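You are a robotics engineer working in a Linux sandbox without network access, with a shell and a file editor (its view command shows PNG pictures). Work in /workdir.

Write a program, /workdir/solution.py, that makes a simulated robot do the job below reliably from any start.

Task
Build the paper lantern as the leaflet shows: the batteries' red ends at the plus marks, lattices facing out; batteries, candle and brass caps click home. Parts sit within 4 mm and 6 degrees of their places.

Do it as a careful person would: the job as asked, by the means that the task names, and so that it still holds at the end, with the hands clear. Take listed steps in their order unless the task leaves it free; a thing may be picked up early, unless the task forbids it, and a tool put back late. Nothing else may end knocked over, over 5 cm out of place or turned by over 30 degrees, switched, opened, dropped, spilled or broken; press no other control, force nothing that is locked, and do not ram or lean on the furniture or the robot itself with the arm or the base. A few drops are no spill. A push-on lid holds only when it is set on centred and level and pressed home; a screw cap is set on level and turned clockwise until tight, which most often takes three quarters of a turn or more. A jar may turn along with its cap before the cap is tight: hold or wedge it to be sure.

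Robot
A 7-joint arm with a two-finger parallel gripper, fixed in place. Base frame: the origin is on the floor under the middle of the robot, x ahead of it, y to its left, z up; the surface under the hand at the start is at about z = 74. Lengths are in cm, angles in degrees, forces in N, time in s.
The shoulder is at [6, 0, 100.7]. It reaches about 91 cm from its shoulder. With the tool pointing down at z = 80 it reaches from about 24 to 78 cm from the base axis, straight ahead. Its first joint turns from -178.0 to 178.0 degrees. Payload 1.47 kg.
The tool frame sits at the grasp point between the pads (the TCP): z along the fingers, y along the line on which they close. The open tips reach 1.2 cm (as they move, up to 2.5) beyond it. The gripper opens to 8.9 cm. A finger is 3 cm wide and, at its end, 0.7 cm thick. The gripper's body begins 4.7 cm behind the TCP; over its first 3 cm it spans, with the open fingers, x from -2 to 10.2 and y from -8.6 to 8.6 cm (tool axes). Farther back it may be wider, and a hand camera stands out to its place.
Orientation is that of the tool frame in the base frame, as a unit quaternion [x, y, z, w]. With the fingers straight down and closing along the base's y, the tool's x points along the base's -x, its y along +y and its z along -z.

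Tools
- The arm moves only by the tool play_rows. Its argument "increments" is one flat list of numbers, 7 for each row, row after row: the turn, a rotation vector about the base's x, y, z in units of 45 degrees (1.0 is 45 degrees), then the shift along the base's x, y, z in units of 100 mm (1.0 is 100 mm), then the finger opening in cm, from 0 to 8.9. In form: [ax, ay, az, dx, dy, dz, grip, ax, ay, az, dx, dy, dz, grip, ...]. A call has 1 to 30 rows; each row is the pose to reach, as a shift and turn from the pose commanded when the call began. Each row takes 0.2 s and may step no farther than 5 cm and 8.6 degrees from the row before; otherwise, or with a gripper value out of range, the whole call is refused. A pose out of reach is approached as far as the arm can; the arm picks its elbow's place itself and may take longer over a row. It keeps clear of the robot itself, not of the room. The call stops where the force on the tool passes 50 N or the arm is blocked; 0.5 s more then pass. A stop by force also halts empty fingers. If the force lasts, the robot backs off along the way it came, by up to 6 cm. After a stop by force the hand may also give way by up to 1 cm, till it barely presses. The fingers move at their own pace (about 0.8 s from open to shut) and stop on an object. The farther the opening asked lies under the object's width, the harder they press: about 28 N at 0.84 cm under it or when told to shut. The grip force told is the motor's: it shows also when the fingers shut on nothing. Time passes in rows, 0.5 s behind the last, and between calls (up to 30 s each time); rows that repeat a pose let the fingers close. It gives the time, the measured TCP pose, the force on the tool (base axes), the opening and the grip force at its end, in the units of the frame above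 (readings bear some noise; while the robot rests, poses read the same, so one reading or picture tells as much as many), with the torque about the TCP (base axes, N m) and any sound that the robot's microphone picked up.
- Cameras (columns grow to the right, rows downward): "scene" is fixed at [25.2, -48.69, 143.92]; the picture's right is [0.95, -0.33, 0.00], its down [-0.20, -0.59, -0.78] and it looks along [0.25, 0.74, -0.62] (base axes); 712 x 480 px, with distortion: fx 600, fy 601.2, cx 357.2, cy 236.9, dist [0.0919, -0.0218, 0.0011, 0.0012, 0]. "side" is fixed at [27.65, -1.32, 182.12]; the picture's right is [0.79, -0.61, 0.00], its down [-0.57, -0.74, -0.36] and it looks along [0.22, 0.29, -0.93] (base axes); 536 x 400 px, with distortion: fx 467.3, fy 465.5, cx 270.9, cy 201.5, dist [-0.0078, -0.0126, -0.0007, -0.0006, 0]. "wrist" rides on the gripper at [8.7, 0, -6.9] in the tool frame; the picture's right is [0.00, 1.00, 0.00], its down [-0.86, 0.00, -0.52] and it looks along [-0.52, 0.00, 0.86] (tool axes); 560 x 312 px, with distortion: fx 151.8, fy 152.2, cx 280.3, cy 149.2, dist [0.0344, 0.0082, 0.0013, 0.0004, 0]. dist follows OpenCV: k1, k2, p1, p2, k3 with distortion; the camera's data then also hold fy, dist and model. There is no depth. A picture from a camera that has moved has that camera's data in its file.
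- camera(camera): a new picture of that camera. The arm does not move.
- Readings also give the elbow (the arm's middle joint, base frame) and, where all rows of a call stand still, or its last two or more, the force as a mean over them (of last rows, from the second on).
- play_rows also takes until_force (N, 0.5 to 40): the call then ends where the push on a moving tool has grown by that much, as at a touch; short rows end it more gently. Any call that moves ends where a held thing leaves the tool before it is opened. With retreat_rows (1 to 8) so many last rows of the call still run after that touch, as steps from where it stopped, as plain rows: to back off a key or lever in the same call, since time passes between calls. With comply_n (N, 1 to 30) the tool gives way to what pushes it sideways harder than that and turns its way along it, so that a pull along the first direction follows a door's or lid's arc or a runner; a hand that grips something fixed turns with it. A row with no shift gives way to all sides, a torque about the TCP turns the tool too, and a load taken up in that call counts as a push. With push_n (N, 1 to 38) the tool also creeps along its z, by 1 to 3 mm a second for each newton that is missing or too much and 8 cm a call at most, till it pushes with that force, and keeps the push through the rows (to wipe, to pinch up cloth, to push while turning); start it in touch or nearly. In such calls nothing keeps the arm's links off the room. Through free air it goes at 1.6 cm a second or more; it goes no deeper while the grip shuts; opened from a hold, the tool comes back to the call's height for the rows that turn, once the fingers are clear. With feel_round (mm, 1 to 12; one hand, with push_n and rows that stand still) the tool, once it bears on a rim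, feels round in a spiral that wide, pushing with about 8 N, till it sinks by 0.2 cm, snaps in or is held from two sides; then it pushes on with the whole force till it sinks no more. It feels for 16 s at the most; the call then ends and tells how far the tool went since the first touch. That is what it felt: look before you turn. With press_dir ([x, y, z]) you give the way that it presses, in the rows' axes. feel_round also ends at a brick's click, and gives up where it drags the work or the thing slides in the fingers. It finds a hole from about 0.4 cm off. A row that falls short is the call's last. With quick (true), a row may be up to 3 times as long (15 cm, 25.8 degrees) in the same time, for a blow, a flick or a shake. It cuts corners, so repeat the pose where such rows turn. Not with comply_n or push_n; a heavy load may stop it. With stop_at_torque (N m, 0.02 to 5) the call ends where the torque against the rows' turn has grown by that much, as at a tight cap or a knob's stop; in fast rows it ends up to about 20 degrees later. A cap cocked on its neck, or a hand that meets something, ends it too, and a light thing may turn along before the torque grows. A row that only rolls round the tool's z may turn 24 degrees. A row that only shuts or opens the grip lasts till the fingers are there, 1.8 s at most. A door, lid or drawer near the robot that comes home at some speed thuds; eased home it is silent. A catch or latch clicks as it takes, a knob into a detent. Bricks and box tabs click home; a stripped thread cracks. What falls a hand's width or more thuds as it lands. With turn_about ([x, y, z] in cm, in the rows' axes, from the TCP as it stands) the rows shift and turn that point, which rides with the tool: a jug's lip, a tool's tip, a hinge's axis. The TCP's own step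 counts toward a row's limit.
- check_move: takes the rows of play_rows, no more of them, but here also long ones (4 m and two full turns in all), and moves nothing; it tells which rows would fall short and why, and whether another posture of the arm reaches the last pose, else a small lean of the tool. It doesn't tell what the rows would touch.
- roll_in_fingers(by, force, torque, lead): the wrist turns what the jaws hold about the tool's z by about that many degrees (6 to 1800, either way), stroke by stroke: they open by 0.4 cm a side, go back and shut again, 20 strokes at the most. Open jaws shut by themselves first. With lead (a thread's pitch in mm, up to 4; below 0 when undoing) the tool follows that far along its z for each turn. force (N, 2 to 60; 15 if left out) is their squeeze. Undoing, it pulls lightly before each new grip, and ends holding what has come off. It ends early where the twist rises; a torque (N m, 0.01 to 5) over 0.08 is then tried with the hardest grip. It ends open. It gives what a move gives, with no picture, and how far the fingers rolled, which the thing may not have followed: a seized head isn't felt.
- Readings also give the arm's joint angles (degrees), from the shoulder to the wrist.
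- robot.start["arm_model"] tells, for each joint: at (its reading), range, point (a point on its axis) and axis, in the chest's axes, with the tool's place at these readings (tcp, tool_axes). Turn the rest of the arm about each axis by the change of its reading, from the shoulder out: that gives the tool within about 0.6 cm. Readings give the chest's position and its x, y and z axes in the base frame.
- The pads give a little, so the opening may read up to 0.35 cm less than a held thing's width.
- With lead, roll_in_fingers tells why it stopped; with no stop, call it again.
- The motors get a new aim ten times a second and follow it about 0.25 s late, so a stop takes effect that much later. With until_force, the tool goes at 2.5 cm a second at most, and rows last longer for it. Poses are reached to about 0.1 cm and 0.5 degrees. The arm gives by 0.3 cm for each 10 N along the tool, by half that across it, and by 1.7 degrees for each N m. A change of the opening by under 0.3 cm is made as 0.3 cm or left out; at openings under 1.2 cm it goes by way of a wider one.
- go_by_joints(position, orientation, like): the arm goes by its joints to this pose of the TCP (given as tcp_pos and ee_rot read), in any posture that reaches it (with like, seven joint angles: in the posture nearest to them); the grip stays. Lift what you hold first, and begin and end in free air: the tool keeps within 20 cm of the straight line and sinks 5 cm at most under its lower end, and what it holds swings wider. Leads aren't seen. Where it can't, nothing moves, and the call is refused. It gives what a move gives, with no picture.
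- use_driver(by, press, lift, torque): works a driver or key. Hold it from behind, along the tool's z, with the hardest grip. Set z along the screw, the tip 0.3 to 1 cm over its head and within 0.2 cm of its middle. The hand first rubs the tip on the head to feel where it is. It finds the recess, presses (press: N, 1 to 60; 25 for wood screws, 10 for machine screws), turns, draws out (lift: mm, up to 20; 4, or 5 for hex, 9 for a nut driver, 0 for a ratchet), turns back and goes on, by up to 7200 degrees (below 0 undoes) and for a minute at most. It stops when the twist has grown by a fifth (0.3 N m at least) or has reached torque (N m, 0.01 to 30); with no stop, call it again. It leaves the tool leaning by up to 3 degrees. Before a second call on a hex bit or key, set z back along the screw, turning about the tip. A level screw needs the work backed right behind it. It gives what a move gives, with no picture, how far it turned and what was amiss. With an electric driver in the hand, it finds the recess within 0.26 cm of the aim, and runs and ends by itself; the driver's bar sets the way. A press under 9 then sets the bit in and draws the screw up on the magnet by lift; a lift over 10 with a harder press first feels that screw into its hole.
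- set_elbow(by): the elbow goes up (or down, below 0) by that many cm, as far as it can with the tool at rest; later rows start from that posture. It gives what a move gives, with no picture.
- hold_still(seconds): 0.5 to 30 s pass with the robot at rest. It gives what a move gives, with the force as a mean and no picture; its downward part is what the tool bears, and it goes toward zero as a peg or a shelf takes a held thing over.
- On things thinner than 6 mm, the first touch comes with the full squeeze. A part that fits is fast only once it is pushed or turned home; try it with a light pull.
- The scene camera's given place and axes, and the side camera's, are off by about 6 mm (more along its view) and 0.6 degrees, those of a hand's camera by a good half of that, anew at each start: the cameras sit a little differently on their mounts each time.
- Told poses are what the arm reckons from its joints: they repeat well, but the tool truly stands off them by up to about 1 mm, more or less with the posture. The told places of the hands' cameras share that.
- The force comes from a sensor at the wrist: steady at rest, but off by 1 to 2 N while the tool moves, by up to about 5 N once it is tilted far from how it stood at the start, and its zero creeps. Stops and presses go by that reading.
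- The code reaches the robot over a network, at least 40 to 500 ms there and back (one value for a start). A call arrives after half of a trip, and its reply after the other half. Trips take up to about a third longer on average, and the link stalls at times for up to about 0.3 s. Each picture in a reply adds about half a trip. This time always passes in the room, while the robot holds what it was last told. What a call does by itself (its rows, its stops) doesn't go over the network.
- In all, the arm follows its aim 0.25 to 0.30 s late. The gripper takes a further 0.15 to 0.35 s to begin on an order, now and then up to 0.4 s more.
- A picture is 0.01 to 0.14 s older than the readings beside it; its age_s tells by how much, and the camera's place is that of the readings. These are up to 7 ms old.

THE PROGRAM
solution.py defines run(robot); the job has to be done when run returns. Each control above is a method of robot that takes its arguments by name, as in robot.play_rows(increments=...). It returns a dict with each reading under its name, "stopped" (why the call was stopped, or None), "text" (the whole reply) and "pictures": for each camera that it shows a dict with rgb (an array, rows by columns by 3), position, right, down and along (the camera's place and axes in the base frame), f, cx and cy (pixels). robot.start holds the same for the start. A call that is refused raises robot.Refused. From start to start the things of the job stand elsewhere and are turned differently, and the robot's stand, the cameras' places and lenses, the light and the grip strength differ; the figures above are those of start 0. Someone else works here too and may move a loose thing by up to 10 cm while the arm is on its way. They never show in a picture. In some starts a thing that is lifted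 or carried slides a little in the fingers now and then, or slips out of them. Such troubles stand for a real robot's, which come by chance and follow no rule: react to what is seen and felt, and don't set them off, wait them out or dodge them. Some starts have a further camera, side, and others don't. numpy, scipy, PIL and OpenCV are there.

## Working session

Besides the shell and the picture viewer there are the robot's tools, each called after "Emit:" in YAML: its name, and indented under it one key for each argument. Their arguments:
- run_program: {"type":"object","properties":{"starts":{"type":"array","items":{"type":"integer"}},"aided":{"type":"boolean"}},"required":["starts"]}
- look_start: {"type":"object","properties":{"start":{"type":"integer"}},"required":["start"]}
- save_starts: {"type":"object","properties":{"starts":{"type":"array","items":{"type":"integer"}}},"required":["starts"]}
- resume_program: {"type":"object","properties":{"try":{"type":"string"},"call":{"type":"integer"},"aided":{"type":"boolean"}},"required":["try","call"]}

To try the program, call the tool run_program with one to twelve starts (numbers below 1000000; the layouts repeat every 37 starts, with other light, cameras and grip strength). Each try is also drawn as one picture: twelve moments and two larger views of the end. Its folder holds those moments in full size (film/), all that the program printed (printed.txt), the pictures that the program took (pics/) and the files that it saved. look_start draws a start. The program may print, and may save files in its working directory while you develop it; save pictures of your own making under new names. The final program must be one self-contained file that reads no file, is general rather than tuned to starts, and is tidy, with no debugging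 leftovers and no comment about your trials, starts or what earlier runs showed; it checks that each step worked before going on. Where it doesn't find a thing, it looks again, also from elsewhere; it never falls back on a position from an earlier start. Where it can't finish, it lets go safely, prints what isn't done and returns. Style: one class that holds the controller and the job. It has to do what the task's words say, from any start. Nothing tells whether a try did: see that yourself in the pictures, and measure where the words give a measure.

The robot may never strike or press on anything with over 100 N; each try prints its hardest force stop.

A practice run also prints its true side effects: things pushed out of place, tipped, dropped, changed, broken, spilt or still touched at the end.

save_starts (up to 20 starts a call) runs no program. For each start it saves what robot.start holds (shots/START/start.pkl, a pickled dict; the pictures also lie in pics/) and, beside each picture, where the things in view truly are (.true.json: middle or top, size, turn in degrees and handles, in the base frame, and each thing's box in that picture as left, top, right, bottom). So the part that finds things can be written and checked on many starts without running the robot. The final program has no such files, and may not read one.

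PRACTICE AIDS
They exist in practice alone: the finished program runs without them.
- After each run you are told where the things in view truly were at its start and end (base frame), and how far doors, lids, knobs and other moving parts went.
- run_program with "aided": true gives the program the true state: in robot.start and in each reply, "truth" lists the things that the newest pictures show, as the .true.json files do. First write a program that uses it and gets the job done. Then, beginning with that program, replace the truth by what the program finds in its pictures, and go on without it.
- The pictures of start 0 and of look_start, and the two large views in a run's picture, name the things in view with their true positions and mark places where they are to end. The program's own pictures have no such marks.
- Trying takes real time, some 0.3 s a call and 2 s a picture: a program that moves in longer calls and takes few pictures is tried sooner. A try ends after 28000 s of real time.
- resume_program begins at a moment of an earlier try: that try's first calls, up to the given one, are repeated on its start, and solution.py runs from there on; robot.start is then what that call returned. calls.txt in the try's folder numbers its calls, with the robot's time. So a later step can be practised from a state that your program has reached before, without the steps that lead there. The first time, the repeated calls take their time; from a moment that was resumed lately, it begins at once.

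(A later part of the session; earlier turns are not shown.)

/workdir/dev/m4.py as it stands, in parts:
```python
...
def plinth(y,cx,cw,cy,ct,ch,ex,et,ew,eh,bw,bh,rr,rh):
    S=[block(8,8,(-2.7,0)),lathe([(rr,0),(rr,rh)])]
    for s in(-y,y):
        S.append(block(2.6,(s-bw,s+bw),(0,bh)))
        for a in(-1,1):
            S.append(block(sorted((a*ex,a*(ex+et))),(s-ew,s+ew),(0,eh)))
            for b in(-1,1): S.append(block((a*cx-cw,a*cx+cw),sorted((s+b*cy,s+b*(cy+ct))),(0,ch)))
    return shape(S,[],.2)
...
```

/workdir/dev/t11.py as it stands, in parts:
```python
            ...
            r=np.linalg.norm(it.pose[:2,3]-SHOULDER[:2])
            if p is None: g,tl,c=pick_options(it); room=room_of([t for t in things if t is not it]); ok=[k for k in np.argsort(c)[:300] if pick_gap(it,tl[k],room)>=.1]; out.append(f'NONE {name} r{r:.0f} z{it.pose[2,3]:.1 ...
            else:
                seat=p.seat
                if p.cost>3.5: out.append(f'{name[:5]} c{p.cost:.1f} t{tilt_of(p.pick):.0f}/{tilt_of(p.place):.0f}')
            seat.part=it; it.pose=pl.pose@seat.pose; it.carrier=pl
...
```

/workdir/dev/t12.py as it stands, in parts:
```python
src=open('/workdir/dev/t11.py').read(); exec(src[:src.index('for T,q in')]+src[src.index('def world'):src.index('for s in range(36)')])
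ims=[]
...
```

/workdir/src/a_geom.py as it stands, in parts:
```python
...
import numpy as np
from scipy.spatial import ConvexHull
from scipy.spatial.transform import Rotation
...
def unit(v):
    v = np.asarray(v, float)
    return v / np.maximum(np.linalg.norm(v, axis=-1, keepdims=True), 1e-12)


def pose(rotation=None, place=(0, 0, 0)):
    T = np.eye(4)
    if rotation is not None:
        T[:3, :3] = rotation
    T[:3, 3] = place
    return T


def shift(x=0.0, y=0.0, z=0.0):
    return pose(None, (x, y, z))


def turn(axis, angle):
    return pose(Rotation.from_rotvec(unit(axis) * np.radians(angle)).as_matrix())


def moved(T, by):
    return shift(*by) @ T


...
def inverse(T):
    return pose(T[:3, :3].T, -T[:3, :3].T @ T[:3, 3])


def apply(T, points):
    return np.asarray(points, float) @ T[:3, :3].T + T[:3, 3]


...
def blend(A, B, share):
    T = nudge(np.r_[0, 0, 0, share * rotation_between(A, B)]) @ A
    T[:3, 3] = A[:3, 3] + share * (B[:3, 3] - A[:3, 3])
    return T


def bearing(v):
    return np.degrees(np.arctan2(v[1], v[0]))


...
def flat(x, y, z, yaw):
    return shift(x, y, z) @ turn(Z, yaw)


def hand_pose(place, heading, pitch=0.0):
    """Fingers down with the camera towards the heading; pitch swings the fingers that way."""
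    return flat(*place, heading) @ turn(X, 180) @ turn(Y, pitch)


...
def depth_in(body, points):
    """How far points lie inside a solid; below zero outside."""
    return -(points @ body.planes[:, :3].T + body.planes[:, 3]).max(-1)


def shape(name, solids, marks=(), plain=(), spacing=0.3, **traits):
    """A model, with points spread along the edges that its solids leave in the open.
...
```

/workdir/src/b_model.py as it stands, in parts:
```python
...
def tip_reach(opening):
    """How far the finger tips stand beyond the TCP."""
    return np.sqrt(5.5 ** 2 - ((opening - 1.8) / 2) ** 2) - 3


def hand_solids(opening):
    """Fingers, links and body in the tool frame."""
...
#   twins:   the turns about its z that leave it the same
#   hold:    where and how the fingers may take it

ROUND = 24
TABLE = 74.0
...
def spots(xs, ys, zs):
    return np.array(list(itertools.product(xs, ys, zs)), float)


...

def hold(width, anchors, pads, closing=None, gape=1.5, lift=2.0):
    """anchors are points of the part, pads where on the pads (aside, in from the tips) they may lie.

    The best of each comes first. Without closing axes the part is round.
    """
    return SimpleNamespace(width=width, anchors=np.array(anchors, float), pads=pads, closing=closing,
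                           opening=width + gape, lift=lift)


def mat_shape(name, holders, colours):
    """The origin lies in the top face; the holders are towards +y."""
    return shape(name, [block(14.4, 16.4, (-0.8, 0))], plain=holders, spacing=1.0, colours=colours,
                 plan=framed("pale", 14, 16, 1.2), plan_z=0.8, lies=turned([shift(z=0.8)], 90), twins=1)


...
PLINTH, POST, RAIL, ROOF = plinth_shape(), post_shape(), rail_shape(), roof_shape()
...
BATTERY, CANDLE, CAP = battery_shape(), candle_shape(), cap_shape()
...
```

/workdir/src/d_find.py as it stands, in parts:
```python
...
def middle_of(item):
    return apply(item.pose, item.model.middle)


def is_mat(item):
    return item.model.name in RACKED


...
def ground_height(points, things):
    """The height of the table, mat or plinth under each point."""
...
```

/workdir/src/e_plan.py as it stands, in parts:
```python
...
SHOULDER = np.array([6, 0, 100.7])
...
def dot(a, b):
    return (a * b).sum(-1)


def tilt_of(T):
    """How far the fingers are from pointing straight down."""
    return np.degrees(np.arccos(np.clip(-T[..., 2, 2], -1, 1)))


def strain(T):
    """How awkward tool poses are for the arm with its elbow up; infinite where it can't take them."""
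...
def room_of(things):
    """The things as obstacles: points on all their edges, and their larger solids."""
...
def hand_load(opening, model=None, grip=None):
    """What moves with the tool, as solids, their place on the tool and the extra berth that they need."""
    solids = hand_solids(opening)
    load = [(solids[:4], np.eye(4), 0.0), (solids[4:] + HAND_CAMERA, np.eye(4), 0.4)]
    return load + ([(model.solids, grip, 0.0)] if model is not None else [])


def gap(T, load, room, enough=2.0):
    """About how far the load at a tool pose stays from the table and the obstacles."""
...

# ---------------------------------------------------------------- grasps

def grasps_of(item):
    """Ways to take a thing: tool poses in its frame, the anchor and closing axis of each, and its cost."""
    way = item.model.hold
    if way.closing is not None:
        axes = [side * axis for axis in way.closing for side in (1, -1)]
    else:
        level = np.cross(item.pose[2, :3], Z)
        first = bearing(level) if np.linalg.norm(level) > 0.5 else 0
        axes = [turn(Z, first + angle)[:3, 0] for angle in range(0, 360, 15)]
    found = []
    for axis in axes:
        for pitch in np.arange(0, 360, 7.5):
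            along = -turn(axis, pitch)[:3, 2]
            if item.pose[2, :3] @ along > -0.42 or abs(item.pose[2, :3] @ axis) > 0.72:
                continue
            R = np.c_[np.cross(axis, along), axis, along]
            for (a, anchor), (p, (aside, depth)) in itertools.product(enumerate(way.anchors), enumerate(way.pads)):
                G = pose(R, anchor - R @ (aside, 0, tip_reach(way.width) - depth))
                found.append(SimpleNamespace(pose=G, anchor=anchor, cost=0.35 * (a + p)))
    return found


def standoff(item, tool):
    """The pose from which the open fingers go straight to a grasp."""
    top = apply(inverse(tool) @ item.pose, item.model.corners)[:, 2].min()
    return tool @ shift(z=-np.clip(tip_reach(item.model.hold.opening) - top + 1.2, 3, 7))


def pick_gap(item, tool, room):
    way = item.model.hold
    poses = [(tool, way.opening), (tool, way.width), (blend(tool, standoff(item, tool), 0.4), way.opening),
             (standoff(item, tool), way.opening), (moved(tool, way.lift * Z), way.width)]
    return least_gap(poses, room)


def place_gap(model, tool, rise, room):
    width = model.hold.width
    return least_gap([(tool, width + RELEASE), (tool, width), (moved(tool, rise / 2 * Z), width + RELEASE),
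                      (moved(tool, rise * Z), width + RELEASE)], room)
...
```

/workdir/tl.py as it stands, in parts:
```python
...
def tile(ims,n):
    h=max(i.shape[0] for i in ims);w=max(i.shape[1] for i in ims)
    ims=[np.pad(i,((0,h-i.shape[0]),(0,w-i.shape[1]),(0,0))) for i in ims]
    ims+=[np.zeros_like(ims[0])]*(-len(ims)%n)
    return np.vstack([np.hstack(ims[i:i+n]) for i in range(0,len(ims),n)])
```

View /workdir/v/t1.png

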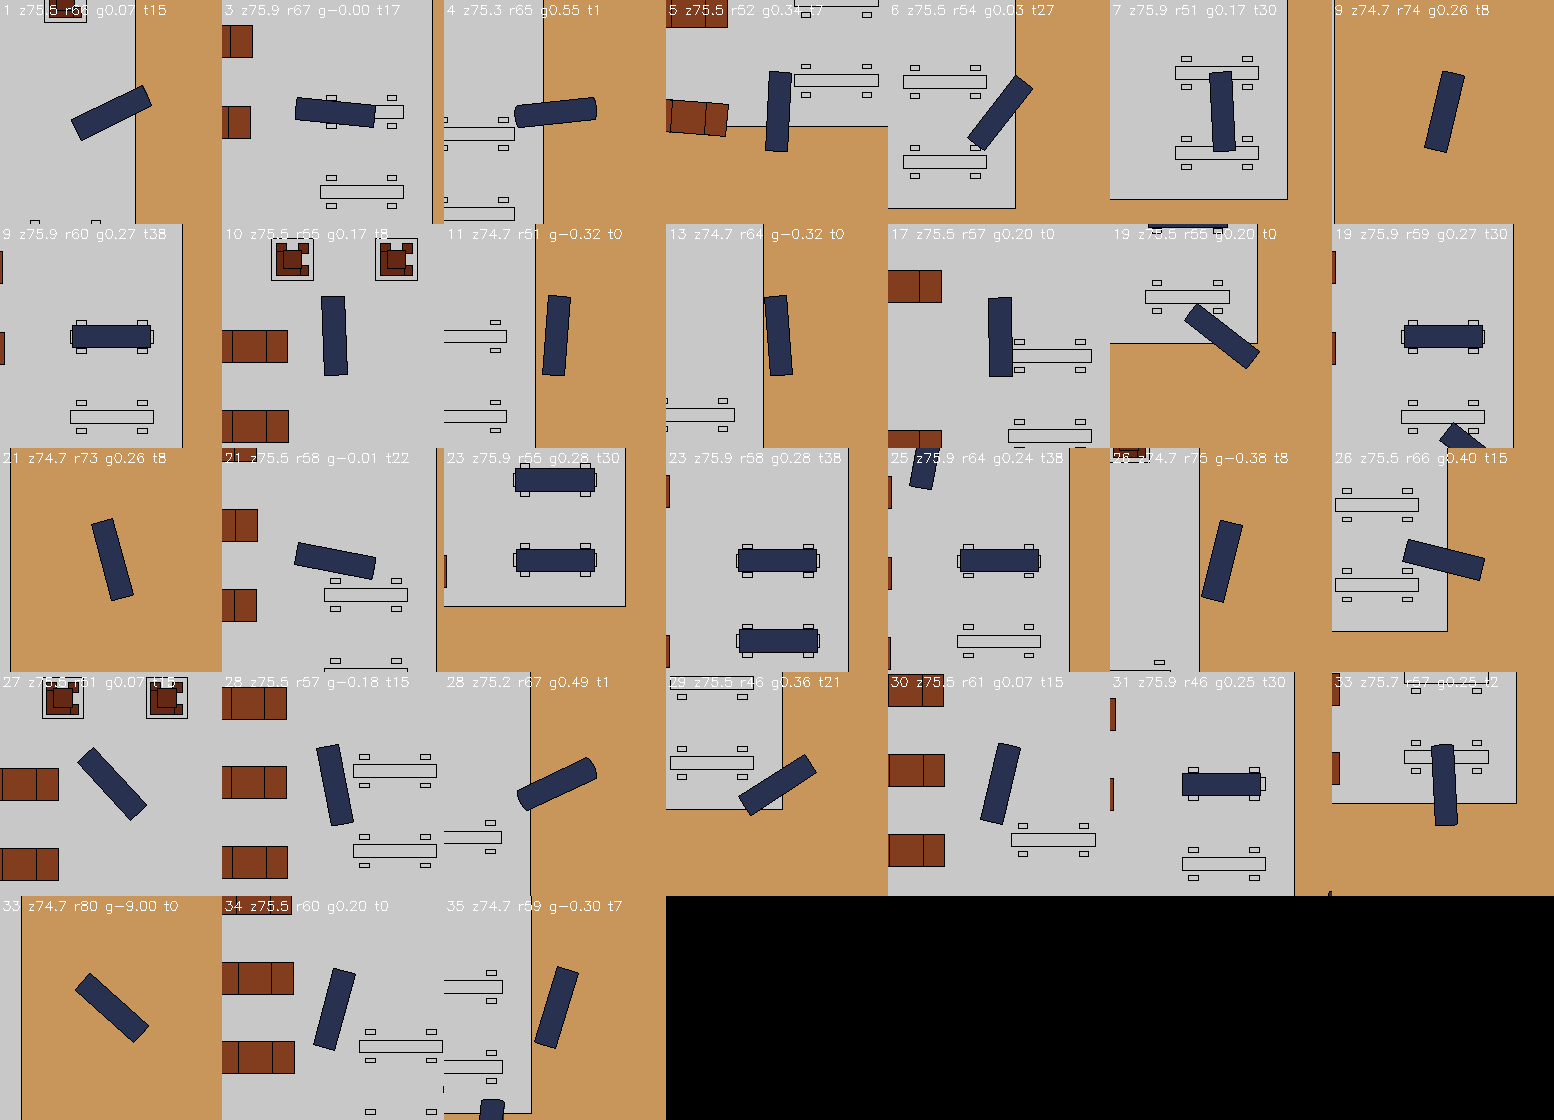

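```bash
cd /workdir; python - <<'E'
import re
b=open('src/b_model.py').read()
b=b[:b.index("def hold(")]+b[b.index("def mat_shape("):]
b=re.sub(r',\s*hold=hold\(.*?\)\)\n\n\n',')\n\n\n',b,flags=re.S)
b=b.replace("#   hold:    where and how the fingers may take it\n","")
b+='''

def way(axes, width, anchor, depth, contacts, least, cost=0.0):
    """A way to take a part: the fingers close along one of the axes (any across z if there are none).

    The anchor is best held that deep behind the tips; at least so many contacts must lie on the pads.
    A way with a cost only serves to move the part to where it can be taken better.
    """
    return SimpleNamespace(axes=axes, width=width, anchor=np.array(anchor, float), depth=depth,
                           contacts=contacts, least=least, cost=cost)


def on_axis(low, high):
    return spots([0], [0], np.arange(low, high + 0.01, 0.1))


TOP_FRAME = way([Y], 0.6, (0, 0, 11.3), 1.1, spots(np.arange(-5, 5.1, 0.25), [0], [11, 11.5]), 14)
WAYS = {
    "battery": [way(None, 1.4, (0, 0, 0), 0.4, on_axis(-2.3, 2.3), 9),
                way([Z], 5, (0, 0, 0), 0.45, spots([-0.1, 0.1], [-0.1, 0.1], [0]), 4, 1.0)],
    "candle": [way(None, 3, (0, 0, 2.6), 1.0, on_axis(0.2, 4.1), 14)],
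    "post": [way([X, Y], 2, (0, 0, 10.5), 1.4, on_axis(7, 11.8), 18)],
    "cream panel": [TOP_FRAME], "red panel": [TOP_FRAME],
    "rail": [way([Y], 2, (0, 0, 0), 0.35, spots(np.arange(-4.5, 4.6, 0.25), [0], [-0.4, 0, 0.4]), 9)]
    + [way([turn(X, roll)[:3, 1]], 2.25, (0, 0, 0), 0.5, spots(np.arange(-4.5, 4.6, 0.25), [0], [0]), 9, 1.0)
       for roll in (-22, -11, 11, 22)],
    "cap": [way(None, 1.64, (0, 0, 0.7), 0.5, on_axis(0.1, 1.2), 7),
            way([Z], 1.8, (0, 0, 0.9), 0.55, spots([-0.15, 0.15], [-0.15, 0.15], [0.9]), 4, 1.5)],
    "roof": [way(None, 1.76, (0, 0, 3.4), 0.9, on_axis(2.4, 4.2), 11)]}
LIFT = {"post": 2.8}
RIGHTS_ITSELF = {"cap": 24, "candle": 10, "rail": 12, "battery": 16}
'''
open('src/b_model.py','w').write(b)
s=open('src/e_plan.py').read()
s=s[:s.index('# ---------------------------------------------------------------- grasps')]+'''# ---------------------------------------------------------------- grasps

LEAST_GAP = 0.1
RELEASE = 0.7
HOVER = 3.0
PAD_PLACES = np.array([(aside, short) for aside in (0, -0.6, 0.6, -1.1, 1.1, -1.9, 1.9, -3, 3)
                       for short in (0, 0.15, 0.35, 0.6)])


def hand_axes(item, manner):
    """The turns of the tool, in a thing's frame, in which it may be taken in this manner."""
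    up = item.pose[2, :3]
    standing = manner.axes is None and abs(up[2]) > 0.85
    if manner.axes is None:
        first = 0 if standing else bearing(np.cross(up, Z))
        axes = [turn(Z, first + angle)[:3, 0] for angle in range(0, 360, 15)]
    else:
        axes = [side * axis for axis in manner.axes for side in (1, -1)]
    for axis in axes:
        lengthwise = abs(axis[2]) > 0.9
        start = unit(up * (1, 1, 0)) if lengthwise else unit(Z - axis[2] * axis)
        for pitch in np.arange(0, 360, 7.5 if abs(up @ axis) < 0.72 else 360):
            along = -turn(axis, pitch)[:3, :3] @ start
            if up @ along < (-0.8 if standing else -0.42) and abs(up @ axis) < 0.72:
                yield np.c_[np.cross(axis, along), axis, along]


def pick_options(item):
    """The grasps that the arm can reach: tool poses in the thing's frame, their manners and their costs."""
    floor = max(TABLE, apply(item.pose, item.model.corners)[:, 2].min() - 0.4)
    grasps, manners, costs = [], [], []
    for manner in WAYS[item.model.name]:
        tip = tip_reach(manner.width)
        fingers = np.vstack([body.corners for body in hand_solids(manner.width)[:2]])
        on_pad = np.c_[PAD_PLACES[:, 0], np.zeros(len(PAD_PLACES)), tip - manner.depth + PAD_PLACES[:, 1]]
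        for R in hand_axes(item, manner):
            contacts = ((manner.contacts - manner.anchor) @ R)[None] + on_pad[:, None]
            held = ((np.abs(contacts[..., 0]) < 1.36) & (contacts[..., 2] < tip - 0.17) & (contacts[..., 2] > tip - 3)).sum(1)
            places = manner.anchor - on_pad @ R.T
            lowest = apply(item.pose, places)[:, 2] + (fingers @ (item.pose[2, :3] @ R)).min()
            for k in np.flatnonzero((held >= manner.least) & (lowest > floor + LEAST_GAP)):
                grasps.append(pose(R, places[k]))
                manners.append(manner)
                costs.append(manner.cost + 0.45 * abs(PAD_PLACES[k, 0]) + 1.5 * PAD_PLACES[k, 1] + manner.least / held[k])
    grasps = np.array(grasps).reshape(-1, 4, 4)
    tools = item.pose @ grasps
    costs = costs + tilt_of(tools) / 30 + np.maximum(strain(tools), strain(moved(tools, lift_of(item) * Z)))
    keep = np.flatnonzero(np.isfinite(costs))
    return grasps[keep], [manners[k] for k in keep], costs[keep]


def lift_of(item):
    return LIFT.get(item.model.name, 2.2)


def standoff(item, tool):
    """The pose from which the open fingers go straight to a grasp."""
    top = apply(inverse(tool) @ item.pose, item.model.corners)[:, 2].min()
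    return tool @ shift(z=-np.clip(3.7 - top, 3, 7))


def least_gap(poses, room):
    least = 0.6
    for T, opening in poses:
        if least >= LEAST_GAP:
            least = min(least, gap(T, hand_load(opening), room, least))
    return least


def pick_gap(item, tool, width, room):
    """The room that the hand has for a pick, and how far it should open."""
    closed = least_gap([(tool, width), (moved(tool, lift_of(item) * Z), width)], room)
    if closed < LEAST_GAP:
        return closed, width
    before = standoff(item, tool)
    for opening in (width + 1.8, width + 1.2, width + 0.7):
        least = min(closed, least_gap([(blend(tool, before, share), opening) for share in (0, 0.4, 1)], room))
        if least >= min(closed, 0.3) - 0.03:
            break
    return least, opening


def place_gap(tool, width, rise, room):
    return least_gap([(tool, width)] + [(moved(tool, share * rise * Z), width + RELEASE) for share in (0, 0.5, 1)], room)


def cheapest(item, grasps, manners, totals, placing, room):
    """Goes through a table of costs (grasp by goal) and yields the plans that have room, the best first.

    placing(g, k) gives the rest of a plan, or None.
    """
    picks, waiting = {}, []
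    order = np.argsort(totals, axis=None)[:np.isfinite(totals).sum()]
    for g, k in zip(*np.unravel_index(order[:20000], totals.shape)):
        while waiting and waiting[0].cost <= totals[g, k] + 0.15:
            yield waiting.pop(0)
        if g not in picks:
            picks[g] = pick_gap(item, item.pose @ grasps[g], manners[g].width, room)
        plan = placing(g, k) if picks[g][0] >= LEAST_GAP else None
        if plan is not None:
            plan.grasp, plan.manner, plan.opening = grasps[g], manners[g], picks[g][1]
            plan.cost = totals[g, k] + 3 * sum(max(0.0, 0.25 - left) for left in (picks[g][0], plan.gap))
            waiting = sorted(waiting + [plan], key=lambda other: other.cost)
    yield from waiting


def seat_plans(item, seats, plinth, room):
    """Plans that take a thing straight to one of the seats."""
    grasps, manners, costs = pick_options(item)
    exact = [k for k in np.argsort(costs) if not manners[k].cost][:2000]
    grasps, manners, costs = grasps[exact], [manners[k] for k in exact], costs[exact]
    goals = [(seat, seat.pose @ turn(Z, k * 360 / item.model.twins)) for seat in seats for k in range(item.model.twins)]
    places = np.array([plinth.pose @ T for _, T in goals])[None] @ grasps[:, None]
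    rise, gaps = seats[0].entry + HOVER, {}
    totals, upright = np.full(places.shape[:2], np.inf), tilt_of(places) < 55
    totals[upright] = tilt_of(places[upright]) / 15 + np.maximum(strain(places[upright]), strain(moved(places[upright], rise * Z)))

    def placing(g, k):
        key = tuple(np.round(places[g, k, :3].ravel(), 2))
        if key not in gaps:
            gaps[key] = place_gap(places[g, k], manners[g].width, rise, room) if len(gaps) < 1500 else 0
        if gaps[key] >= LEAST_GAP:
            return SimpleNamespace(place=places[g, k], rise=rise, gap=gaps[key], seat=goals[k][0], goal=goals[k][1])

    return cheapest(item, grasps, manners, totals + costs[:, None], placing, room)


def free_spots(item, things, table):
    """Level places on the table or a mat with room round them for the thing, the handiest first."""
    others = [other for other in things if other is not item]
    points = np.vstack([apply(other.pose, body.skin) for other in others
                        for body in getattr(other.model, "room", other.model.solids)])
    tree, tall = cKDTree(points[:, :2]), cKDTree(points[points[:, 2] > 80, :2])
    grid = spots(np.arange(0, 75, 2), np.arange(-60, 75, 2), [0])
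    grid[:, 2] = ground_height(grid, [other for other in others if is_mat(other)])
    radius = np.linalg.norm(grid[:, :2] - SHOULDER[:2], axis=1)
    clear = np.minimum(tree.query(grid[:, :2])[0], [cv2.pointPolygonTest(table, tuple(p), True) - 1 for p in grid[:, :2]])
    clear = clear - item.model.radius
    for other in others:
        for body in getattr(other.model, "room", other.model.solids[:0 if is_mat(other) else None]):
            clear[depth_in(body, apply(inverse(other.pose), grid + 0.5 * Z)) > 0] = -1
    cost = (np.abs(radius - 48) / 15 - np.minimum(clear, 4) / 2 - np.minimum(tall.query(grid[:, :2])[0], 16) / 8
            + np.linalg.norm(grid - middle_of(item), axis=1) / 80)
    chosen = []
    for k in np.argsort(cost):
        if clear[k] > 0.8 and 30 < radius[k] < 66 and all(np.linalg.norm(grid[k] - spot) > 5 for spot in chosen):
            chosen.append(grid[k])
    return np.array(chosen[:10]).reshape(-1, 3)


def spot_plans(item, on_side, places, room):
    """Plans that set a thing down at one of the places: on its end or flat, or else lying on its side."""
    grasps, manners, costs = pick_options(item)
    model = item.model
    if on_side:
        ups = unit(-grasps[:, :3, 2] * (1, 1, 0))
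    else:
        ups = np.tile(Z * (np.sign(item.pose[2, 2]) if model is RAIL else 1), (len(grasps), 1))
    tilts = np.degrees(np.arccos(np.clip(-dot(ups, grasps[:, :3, 2]), -1, 1)))
    leans = np.minimum(np.array([0, 0.5, 1]) * RIGHTS_ITSELF.get(model.name, 0), tilts[:, None])
    totals = np.where(tilts[:, None] - leans < 68, costs[:, None] + (tilts[:, None] - leans) / 25 + leans / 30, np.inf)
    stands = np.array([flat(*place, heading) for place in places for heading in range(0, 360, 30)]).reshape(-1, 4, 4)
    order, turn_of = np.arange(len(stands)) // 12 * 0.15, itertools.count()

    def placing(g, k):
        u = grasps[g, :3, :3].T @ ups[g]
        hinge = unit(np.cross(u, -Z) + 1e-6 * Y)
        tool = hand_pose((0, 0, 0), 0) @ turn(hinge, tilts[g] - leans[g, k])
        part = tool @ inverse(grasps[g])
        tool = moved(tool, -np.r_[apply(part, model.middle)[:2], apply(part, model.corners)[:, 2].min()])
        if gap(moved(tool, TABLE * Z), hand_load(manners[g].width + RELEASE), room_of([])) < LEAST_GAP:
            return None
        cost = np.maximum(strain(stands @ tool), strain(moved(stands @ tool, HOVER * Z))) + order
        cost += 0.8 * np.sin(1.7 * next(turn_of) * (1 + np.arange(len(stands)) % 12)) * on_side
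        for s in np.argsort(cost)[:min(20, np.isfinite(cost).sum())]:
            left = place_gap(stands[s] @ tool, manners[g].width, HOVER, room)
            if left >= LEAST_GAP:
                lie = tool @ turn(hinge, leans[g, k]) @ inverse(grasps[g])
                lie = moved(lie, -np.r_[apply(lie, model.middle)[:2], apply(lie, model.corners)[:, 2].min()])
                return SimpleNamespace(place=stands[s] @ tool, rise=HOVER, gap=left, seat=None, goal=stands[s] @ lie)

    return cheapest(item, grasps, manners, totals, placing, room)
'''
open('src/e_plan.py','w').write(s)
a=open('src/a_geom.py').read()
a=a.replace("from scipy.spatial import ConvexHull","from scipy.spatial import ConvexHull, cKDTree")
open('src/a_geom.py','w').write(a)
t=open('dev/t11.py').read()
i=t.index("            if p is None:");j=t.index("            else:\n                seat=p.seat")
t=t[:i]+'''            if p is None or p.cost>6:
                room=room_of([t for t in things if t is not it]); table=cv2.convexHull(np.vstack([apply(t.pose@np.diag([1.6,1.15,1,1]),t.model.corners) for t in things if is_mat(t)])[:,:2].astype(np.float32))
                q=next(spot_plans(it,m is BATTERY,free_spots(it,things,table),room),None)
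                if q is None: out.append(f'NONE {name} r{r:.0f}')
                else:
                    out.append(f'stage {name[:4]} w{q.manner.width} o{q.opening:.1f} c{q.cost:.1f} t{tilt_of(it.pose@q.grasp):.0f}/{tilt_of(q.place):.0f}'); it.pose=q.goal
                    if next(seat_plans(it,free,pl,room),None) is None: out.append('THEN NONE')
                seat=free[0]
'''+t[j:]
t=t.replace("if p.cost>3.5","if p.cost>4.2").replace("tilt_of(p.pick)","tilt_of(it.pose@p.grasp)")
open('dev/t11.py','w').write(t)
E
grep -n "twins" src/b_model.py; python dev/t11.py | tail -36
```

```text
44:#   twins:   the turns about its z that leave it the same
71:                 plan=framed("pale", 14, 16, 1.2), plan_z=0.8, lies=turned([shift(z=0.8)], 90), twins=1)
93:                 plan=plan, plan_z=0, lies=[np.eye(4)], twins=1,
109:                 lies=turned([shift(z=2.8)], 90), twins=1)
122:                 twins=1)
134:                 twins=1)
144:                 plan=framed("wood", 8, 0.7, 0.8), plan_z=1.2, lies=lies, twins=2)
157:                 twins=4)
165:                 lies=[shift(z=0.7 + abs(tilt) / 30) @ turn(Y, 90 + tilt) for tilt in (0, -14, 14)], twins=ROUND)
173:                 lies=[np.eye(4)] + turned([shift(-2.1, 0, 1.5) @ turn(Y, 90)], 45), twins=ROUND)
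181:                 lies=[np.eye(4)] + turned([shift(-0.85, 0, 0.82) @ turn(Y, 90)], 45), twins=ROUND)
0; r44 0.5s
1; r44 1.3s; stage batt w1.4 o2.1 c1.6 t0/0
2; r35 0.5s
3; r55 1.3s; NONE batteries r67; posts c5.0 t30/30
4; r43 2.2s; stage batt w1.4 o3.2 c1.4 t8/0
5; r40 1.5s; stage batt w1.4 o3.2 c1.2 t0/0
6; r32 1.3s; stage batt w1.4 o3.2 c2.4 t15/0
7; r55 1.3s; stage batt w1.4 o2.1 c2.2 t17/0; cream c4.2 t23/23
8; r37 0.7s
9; r38 1.9s; stage batt w1.4 o3.2 c2.4 t8/0; stage batt w5 o6.8 c2.2 t0/0
10; r41 1.5s; stage batt w1.4 o3.2 c0.8 t0/0
11; r44 0.8s; stage batt w5 o5.7 c2.7 t0/0
12; r52 0.7s; cream c5.2 t30/30
13; r56 0.8s; stage batt w5 o6.8 c2.7 t0/0
14; r42 0.5s
15; r50 0.5s
16; r48 0.6s
17; r42 1.1s; stage batt w1.4 o3.2 c1.9 t0/0
18; r36 0.5s
19; r48 2.3s; stage batt w5 o6.8 c2.2 t0/0; stage batt w1.4 o3.2 c1.2 t0/0
20; r41 1.4s; stage batt w1.4 o3.2 c0.4 t0/0; THEN NONE
21; r52 1.7s; stage batt w1.4 o3.2 c2.3 t8/0; stage batt w1.4 o2.1 c2.1 t0/0
22; r50 0.6s
23; r49 2.3s; stage batt w5 o6.8 c2.2 t0/0; stage batt w5 o6.8 c2.3 t0/0
24; r50 0.5s
25; r50 1.4s; stage batt w5 o6.8 c2.3 t0/0
26; r55 1.6s; NONE batteries r75; stage batt w1.4 o2.1 c0.8 t0/0; posts c4.2 t23/23
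27; r39 2.1s; stage batt w1.4 o3.2 c2.4 t8/0; THEN NONE
28; r51 1.5s; stage batt w5 o5.7 c2.7 t0/0
29; r43 1.5s; stage batt w1.4 o2.1 c0.9 t0/0
30; r60 1.4s; stage batt w5 o6.8 c2.6 t0/0; cream c5.5 t30/30
31; r30 1.2s; stage batt w5 o6.8 c2.4 t0/0
32; r42 0.5s
33; r55 1.9s; NONE batteries r80; stage batt w1.4 o2.1 c1.6 t10/0
34; r47 0.7s
35; r35 0.9s; stage batt w5 o5.7 c3.1 t0/0
```

```bash
cd /workdir && ls && wc -l src/* dev/*.py && cat src/a_geom.py
```

```text
dev
pics
runs
shots
solution.py
src
start0
tl.py
v
  199 src/a_geom.py
  240 src/b_model.py
  197 src/c_fit.py
  167 src/d_find.py
  309 src/e_plan.py
   60 dev/base.py
   33 dev/e1.py
   20 dev/e2.py
   26 dev/e3.py
   30 dev/e4.py
   17 dev/e5.py
   20 dev/e6.py
   21 dev/leaf.py
   38 dev/lib.py
   15 dev/m1.py
   26 dev/m2.py
   10 dev/m3.py
   20 dev/m4.py
    7 dev/t1.py
    6 dev/t10.py
   42 dev/t11.py
   21 dev/t12.py
   10 dev/t2.py
   14 dev/t3.py
   28 dev/t4.py
   11 dev/t5.py
    8 dev/t6.py
   39 dev/t7.py
   17 dev/t8.py
   31 dev/t9.py
 1682 total
"""Builds the paper lantern.

Lengths are in cm, angles in degrees and forces in N. A pose is a 4 x 4 matrix.
Every part has a model made of convex solids. The models are fitted to the edges
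in the pictures, and they keep the hand clear of everything that has been seen.
"""
import itertools
from types import SimpleNamespace

import cv2
import numpy as np
from scipy.spatial import ConvexHull, cKDTree
from scipy.spatial.transform import Rotation

X, Y, Z = np.eye(3)


# ---------------------------------------------------------------- poses

def unit(v):
    v = np.asarray(v, float)
    return v / np.maximum(np.linalg.norm(v, axis=-1, keepdims=True), 1e-12)


def pose(rotation=None, place=(0, 0, 0)):
    T = np.eye(4)
    if rotation is not None:
        T[:3, :3] = rotation
    T[:3, 3] = place
    return T


def shift(x=0.0, y=0.0, z=0.0):
    return pose(None, (x, y, z))


def turn(axis, angle):
    return pose(Rotation.from_rotvec(unit(axis) * np.radians(angle)).as_matrix())


def moved(T, by):
    return shift(*by) @ T


def nudge(v):
    """The pose given by a shift and a rotation vector in degrees."""
    return pose(Rotation.from_rotvec(np.radians(v[3:])).as_matrix(), v[:3])


def inverse(T):
    return pose(T[:3, :3].T, -T[:3, :3].T @ T[:3, 3])


def apply(T, points):
    return np.asarray(points, float) @ T[:3, :3].T + T[:3, 3]


def rotation_between(A, B):
    """The rotation vector, in degrees and base axes, that leads from A to B."""
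    return np.degrees(Rotation.from_matrix(B[:3, :3] @ A[:3, :3].T).as_rotvec())


def apart(A, B):
    """The distance and the angle between two poses."""
    return np.linalg.norm(A[:3, 3] - B[:3, 3]), np.linalg.norm(rotation_between(A, B))


def blend(A, B, share):
    T = nudge(np.r_[0, 0, 0, share * rotation_between(A, B)]) @ A
    T[:3, 3] = A[:3, 3] + share * (B[:3, 3] - A[:3, 3])
    return T


def bearing(v):
    return np.degrees(np.arctan2(v[1], v[0]))


def angle_between(a, b):
    return np.degrees(np.arccos(np.clip(unit(a) @ unit(b), -1, 1)))


def wrap(angle):
    return (angle + 180) % 360 - 180


def flat(x, y, z, yaw):
    return shift(x, y, z) @ turn(Z, yaw)


def hand_pose(place, heading, pitch=0.0):
    """Fingers down with the camera towards the heading; pitch swings the fingers that way."""
    return flat(*place, heading) @ turn(X, 180) @ turn(Y, pitch)


# ---------------------------------------------------------------- shapes

def along_edge(a, b, spacing):
    count = max(1, round(np.linalg.norm(b - a) / spacing))
    return a + (np.arange(count)[:, None] + 0.5) / count * (b - a)


def solid(corners):
    """A convex solid: its planes, its edges with the normals on either side, and points on them."""
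    corners = np.unique(np.round(np.asarray(corners, float), 6), axis=0)
    hull = ConvexHull(corners)
    edges = []
    for face, others in enumerate(hull.neighbors):
        for k, other in enumerate(others):
            n1, n2 = hull.equations[face, :3], hull.equations[other, :3]
            if other > face and n1 @ n2 < 0.99999:
                edges.append((*corners[np.delete(hull.simplices[face], k)], n1, n2))
    _, distinct = np.unique(np.round(hull.equations, 3) + 0.0, axis=0, return_index=True)
    middle = (corners.min(0) + corners.max(0)) / 2
    corners = corners[hull.vertices]
    return SimpleNamespace(corners=corners, planes=hull.equations[distinct], edges=edges, middle=middle,
                           radius=np.linalg.norm(corners - middle, axis=1).max(),
                           skin=np.vstack([corners] + [along_edge(a, b, 0.5) for a, b, _, _ in edges]))


def block(xs, ys, zs):
    """A box; a single number stands for that much to either side."""
    spans = [(-s, s) if np.isscalar(s) else s for s in (xs, ys, zs)]
    return solid(list(itertools.product(*spans)))


def ring(radius, z, count=24):
    a = np.arange(count) * 2 * np.pi / count
    return np.c_[radius * np.cos(a), radius * np.sin(a), np.full(count, z)]


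def lathe(profile, count=24):
    """A round solid about z, from pairs of radius and height."""
    return solid(np.vstack([ring(r, z, count) for r, z in profile]))


def placed(T, body):
    return solid(apply(T, body.corners))


def loop(points, normal):
    """A closed line drawn on a face."""
    points = np.asarray(points, float)
    return [(a, b, normal, normal) for a, b in zip(points, np.roll(points, -1, 0))]


def square(x, y, z, half):
    return [(x - half, y - half, z), (x + half, y - half, z), (x + half, y + half, z), (x - half, y + half, z)]


def depth_in(body, points):
    """How far points lie inside a solid; below zero outside."""
    return -(points @ body.planes[:, :3].T + body.planes[:, 3]).max(-1)


def shape(name, solids, marks=(), plain=(), spacing=0.3, **traits):
    """A model, with points spread along the edges that its solids leave in the open.

    marks are further edges; plain solids take up room but have no edges worth looking for.
    """
    rows = []
    for owner, edges in [(body, body.edges) for body in solids] + [(None, marks)]:
        for a, b, n1, n2 in edges:
            points = along_edge(a, b, spacing)
            free = np.ones(len(points), bool)
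            for body in solids:
                if owner is not None and body is not owner:
                    for n, m in ((n1, n2), (n2, n1)):
                        free &= depth_in(body, points + 0.01 * (n - unit(m - (m @ n) * n))) < 0
            sharp = owner is None or n1 @ n2 < 0.7
            rows += [np.r_[p, (b - a) / len(points), n1, n2, sharp] for p in points[free]]
    rows = np.array(rows)
    solids = [*solids, *plain]
    corners = np.vstack([body.corners for body in solids])
    middle = (corners.min(0) + corners.max(0)) / 2
    return SimpleNamespace(name=name, solids=solids, corners=corners, middle=middle,
                           radius=np.linalg.norm(corners - middle, axis=1).max(),
                           points=rows[:, :3], steps=rows[:, 3:6], n1=rows[:, 6:9], n2=rows[:, 9:12],
                           sharp=rows[:, 12] > 0, **traits)


def blocked(solids, eye, points, grow=0.0):
    """Which points the solids hide from the eye; all in the solids' frame."""
    rays = points - eye
    lengths = np.linalg.norm(rays, axis=1)
    rays = rays / lengths[:, None]
    hidden = np.zeros(len(points), bool)
    for body in solids:
        to = body.middle - eye
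        near = np.flatnonzero((to @ to - (rays @ to) ** 2 < (body.radius + 2 * abs(grow)) ** 2) & ~hidden)
        if len(near):
            rate = rays[near] @ body.planes[:, :3].T
            rate[np.abs(rate) < 1e-9] = 1e-9
            t = (grow - body.planes[:, :3] @ eye - body.planes[:, 3]) / rate
            enter = np.where(rate < 0, t, 0).max(1)
            leave = np.minimum(np.where(rate > 0, t, np.inf).min(1), lengths[near])
            hidden[near] = enter < leave
    return hidden
```

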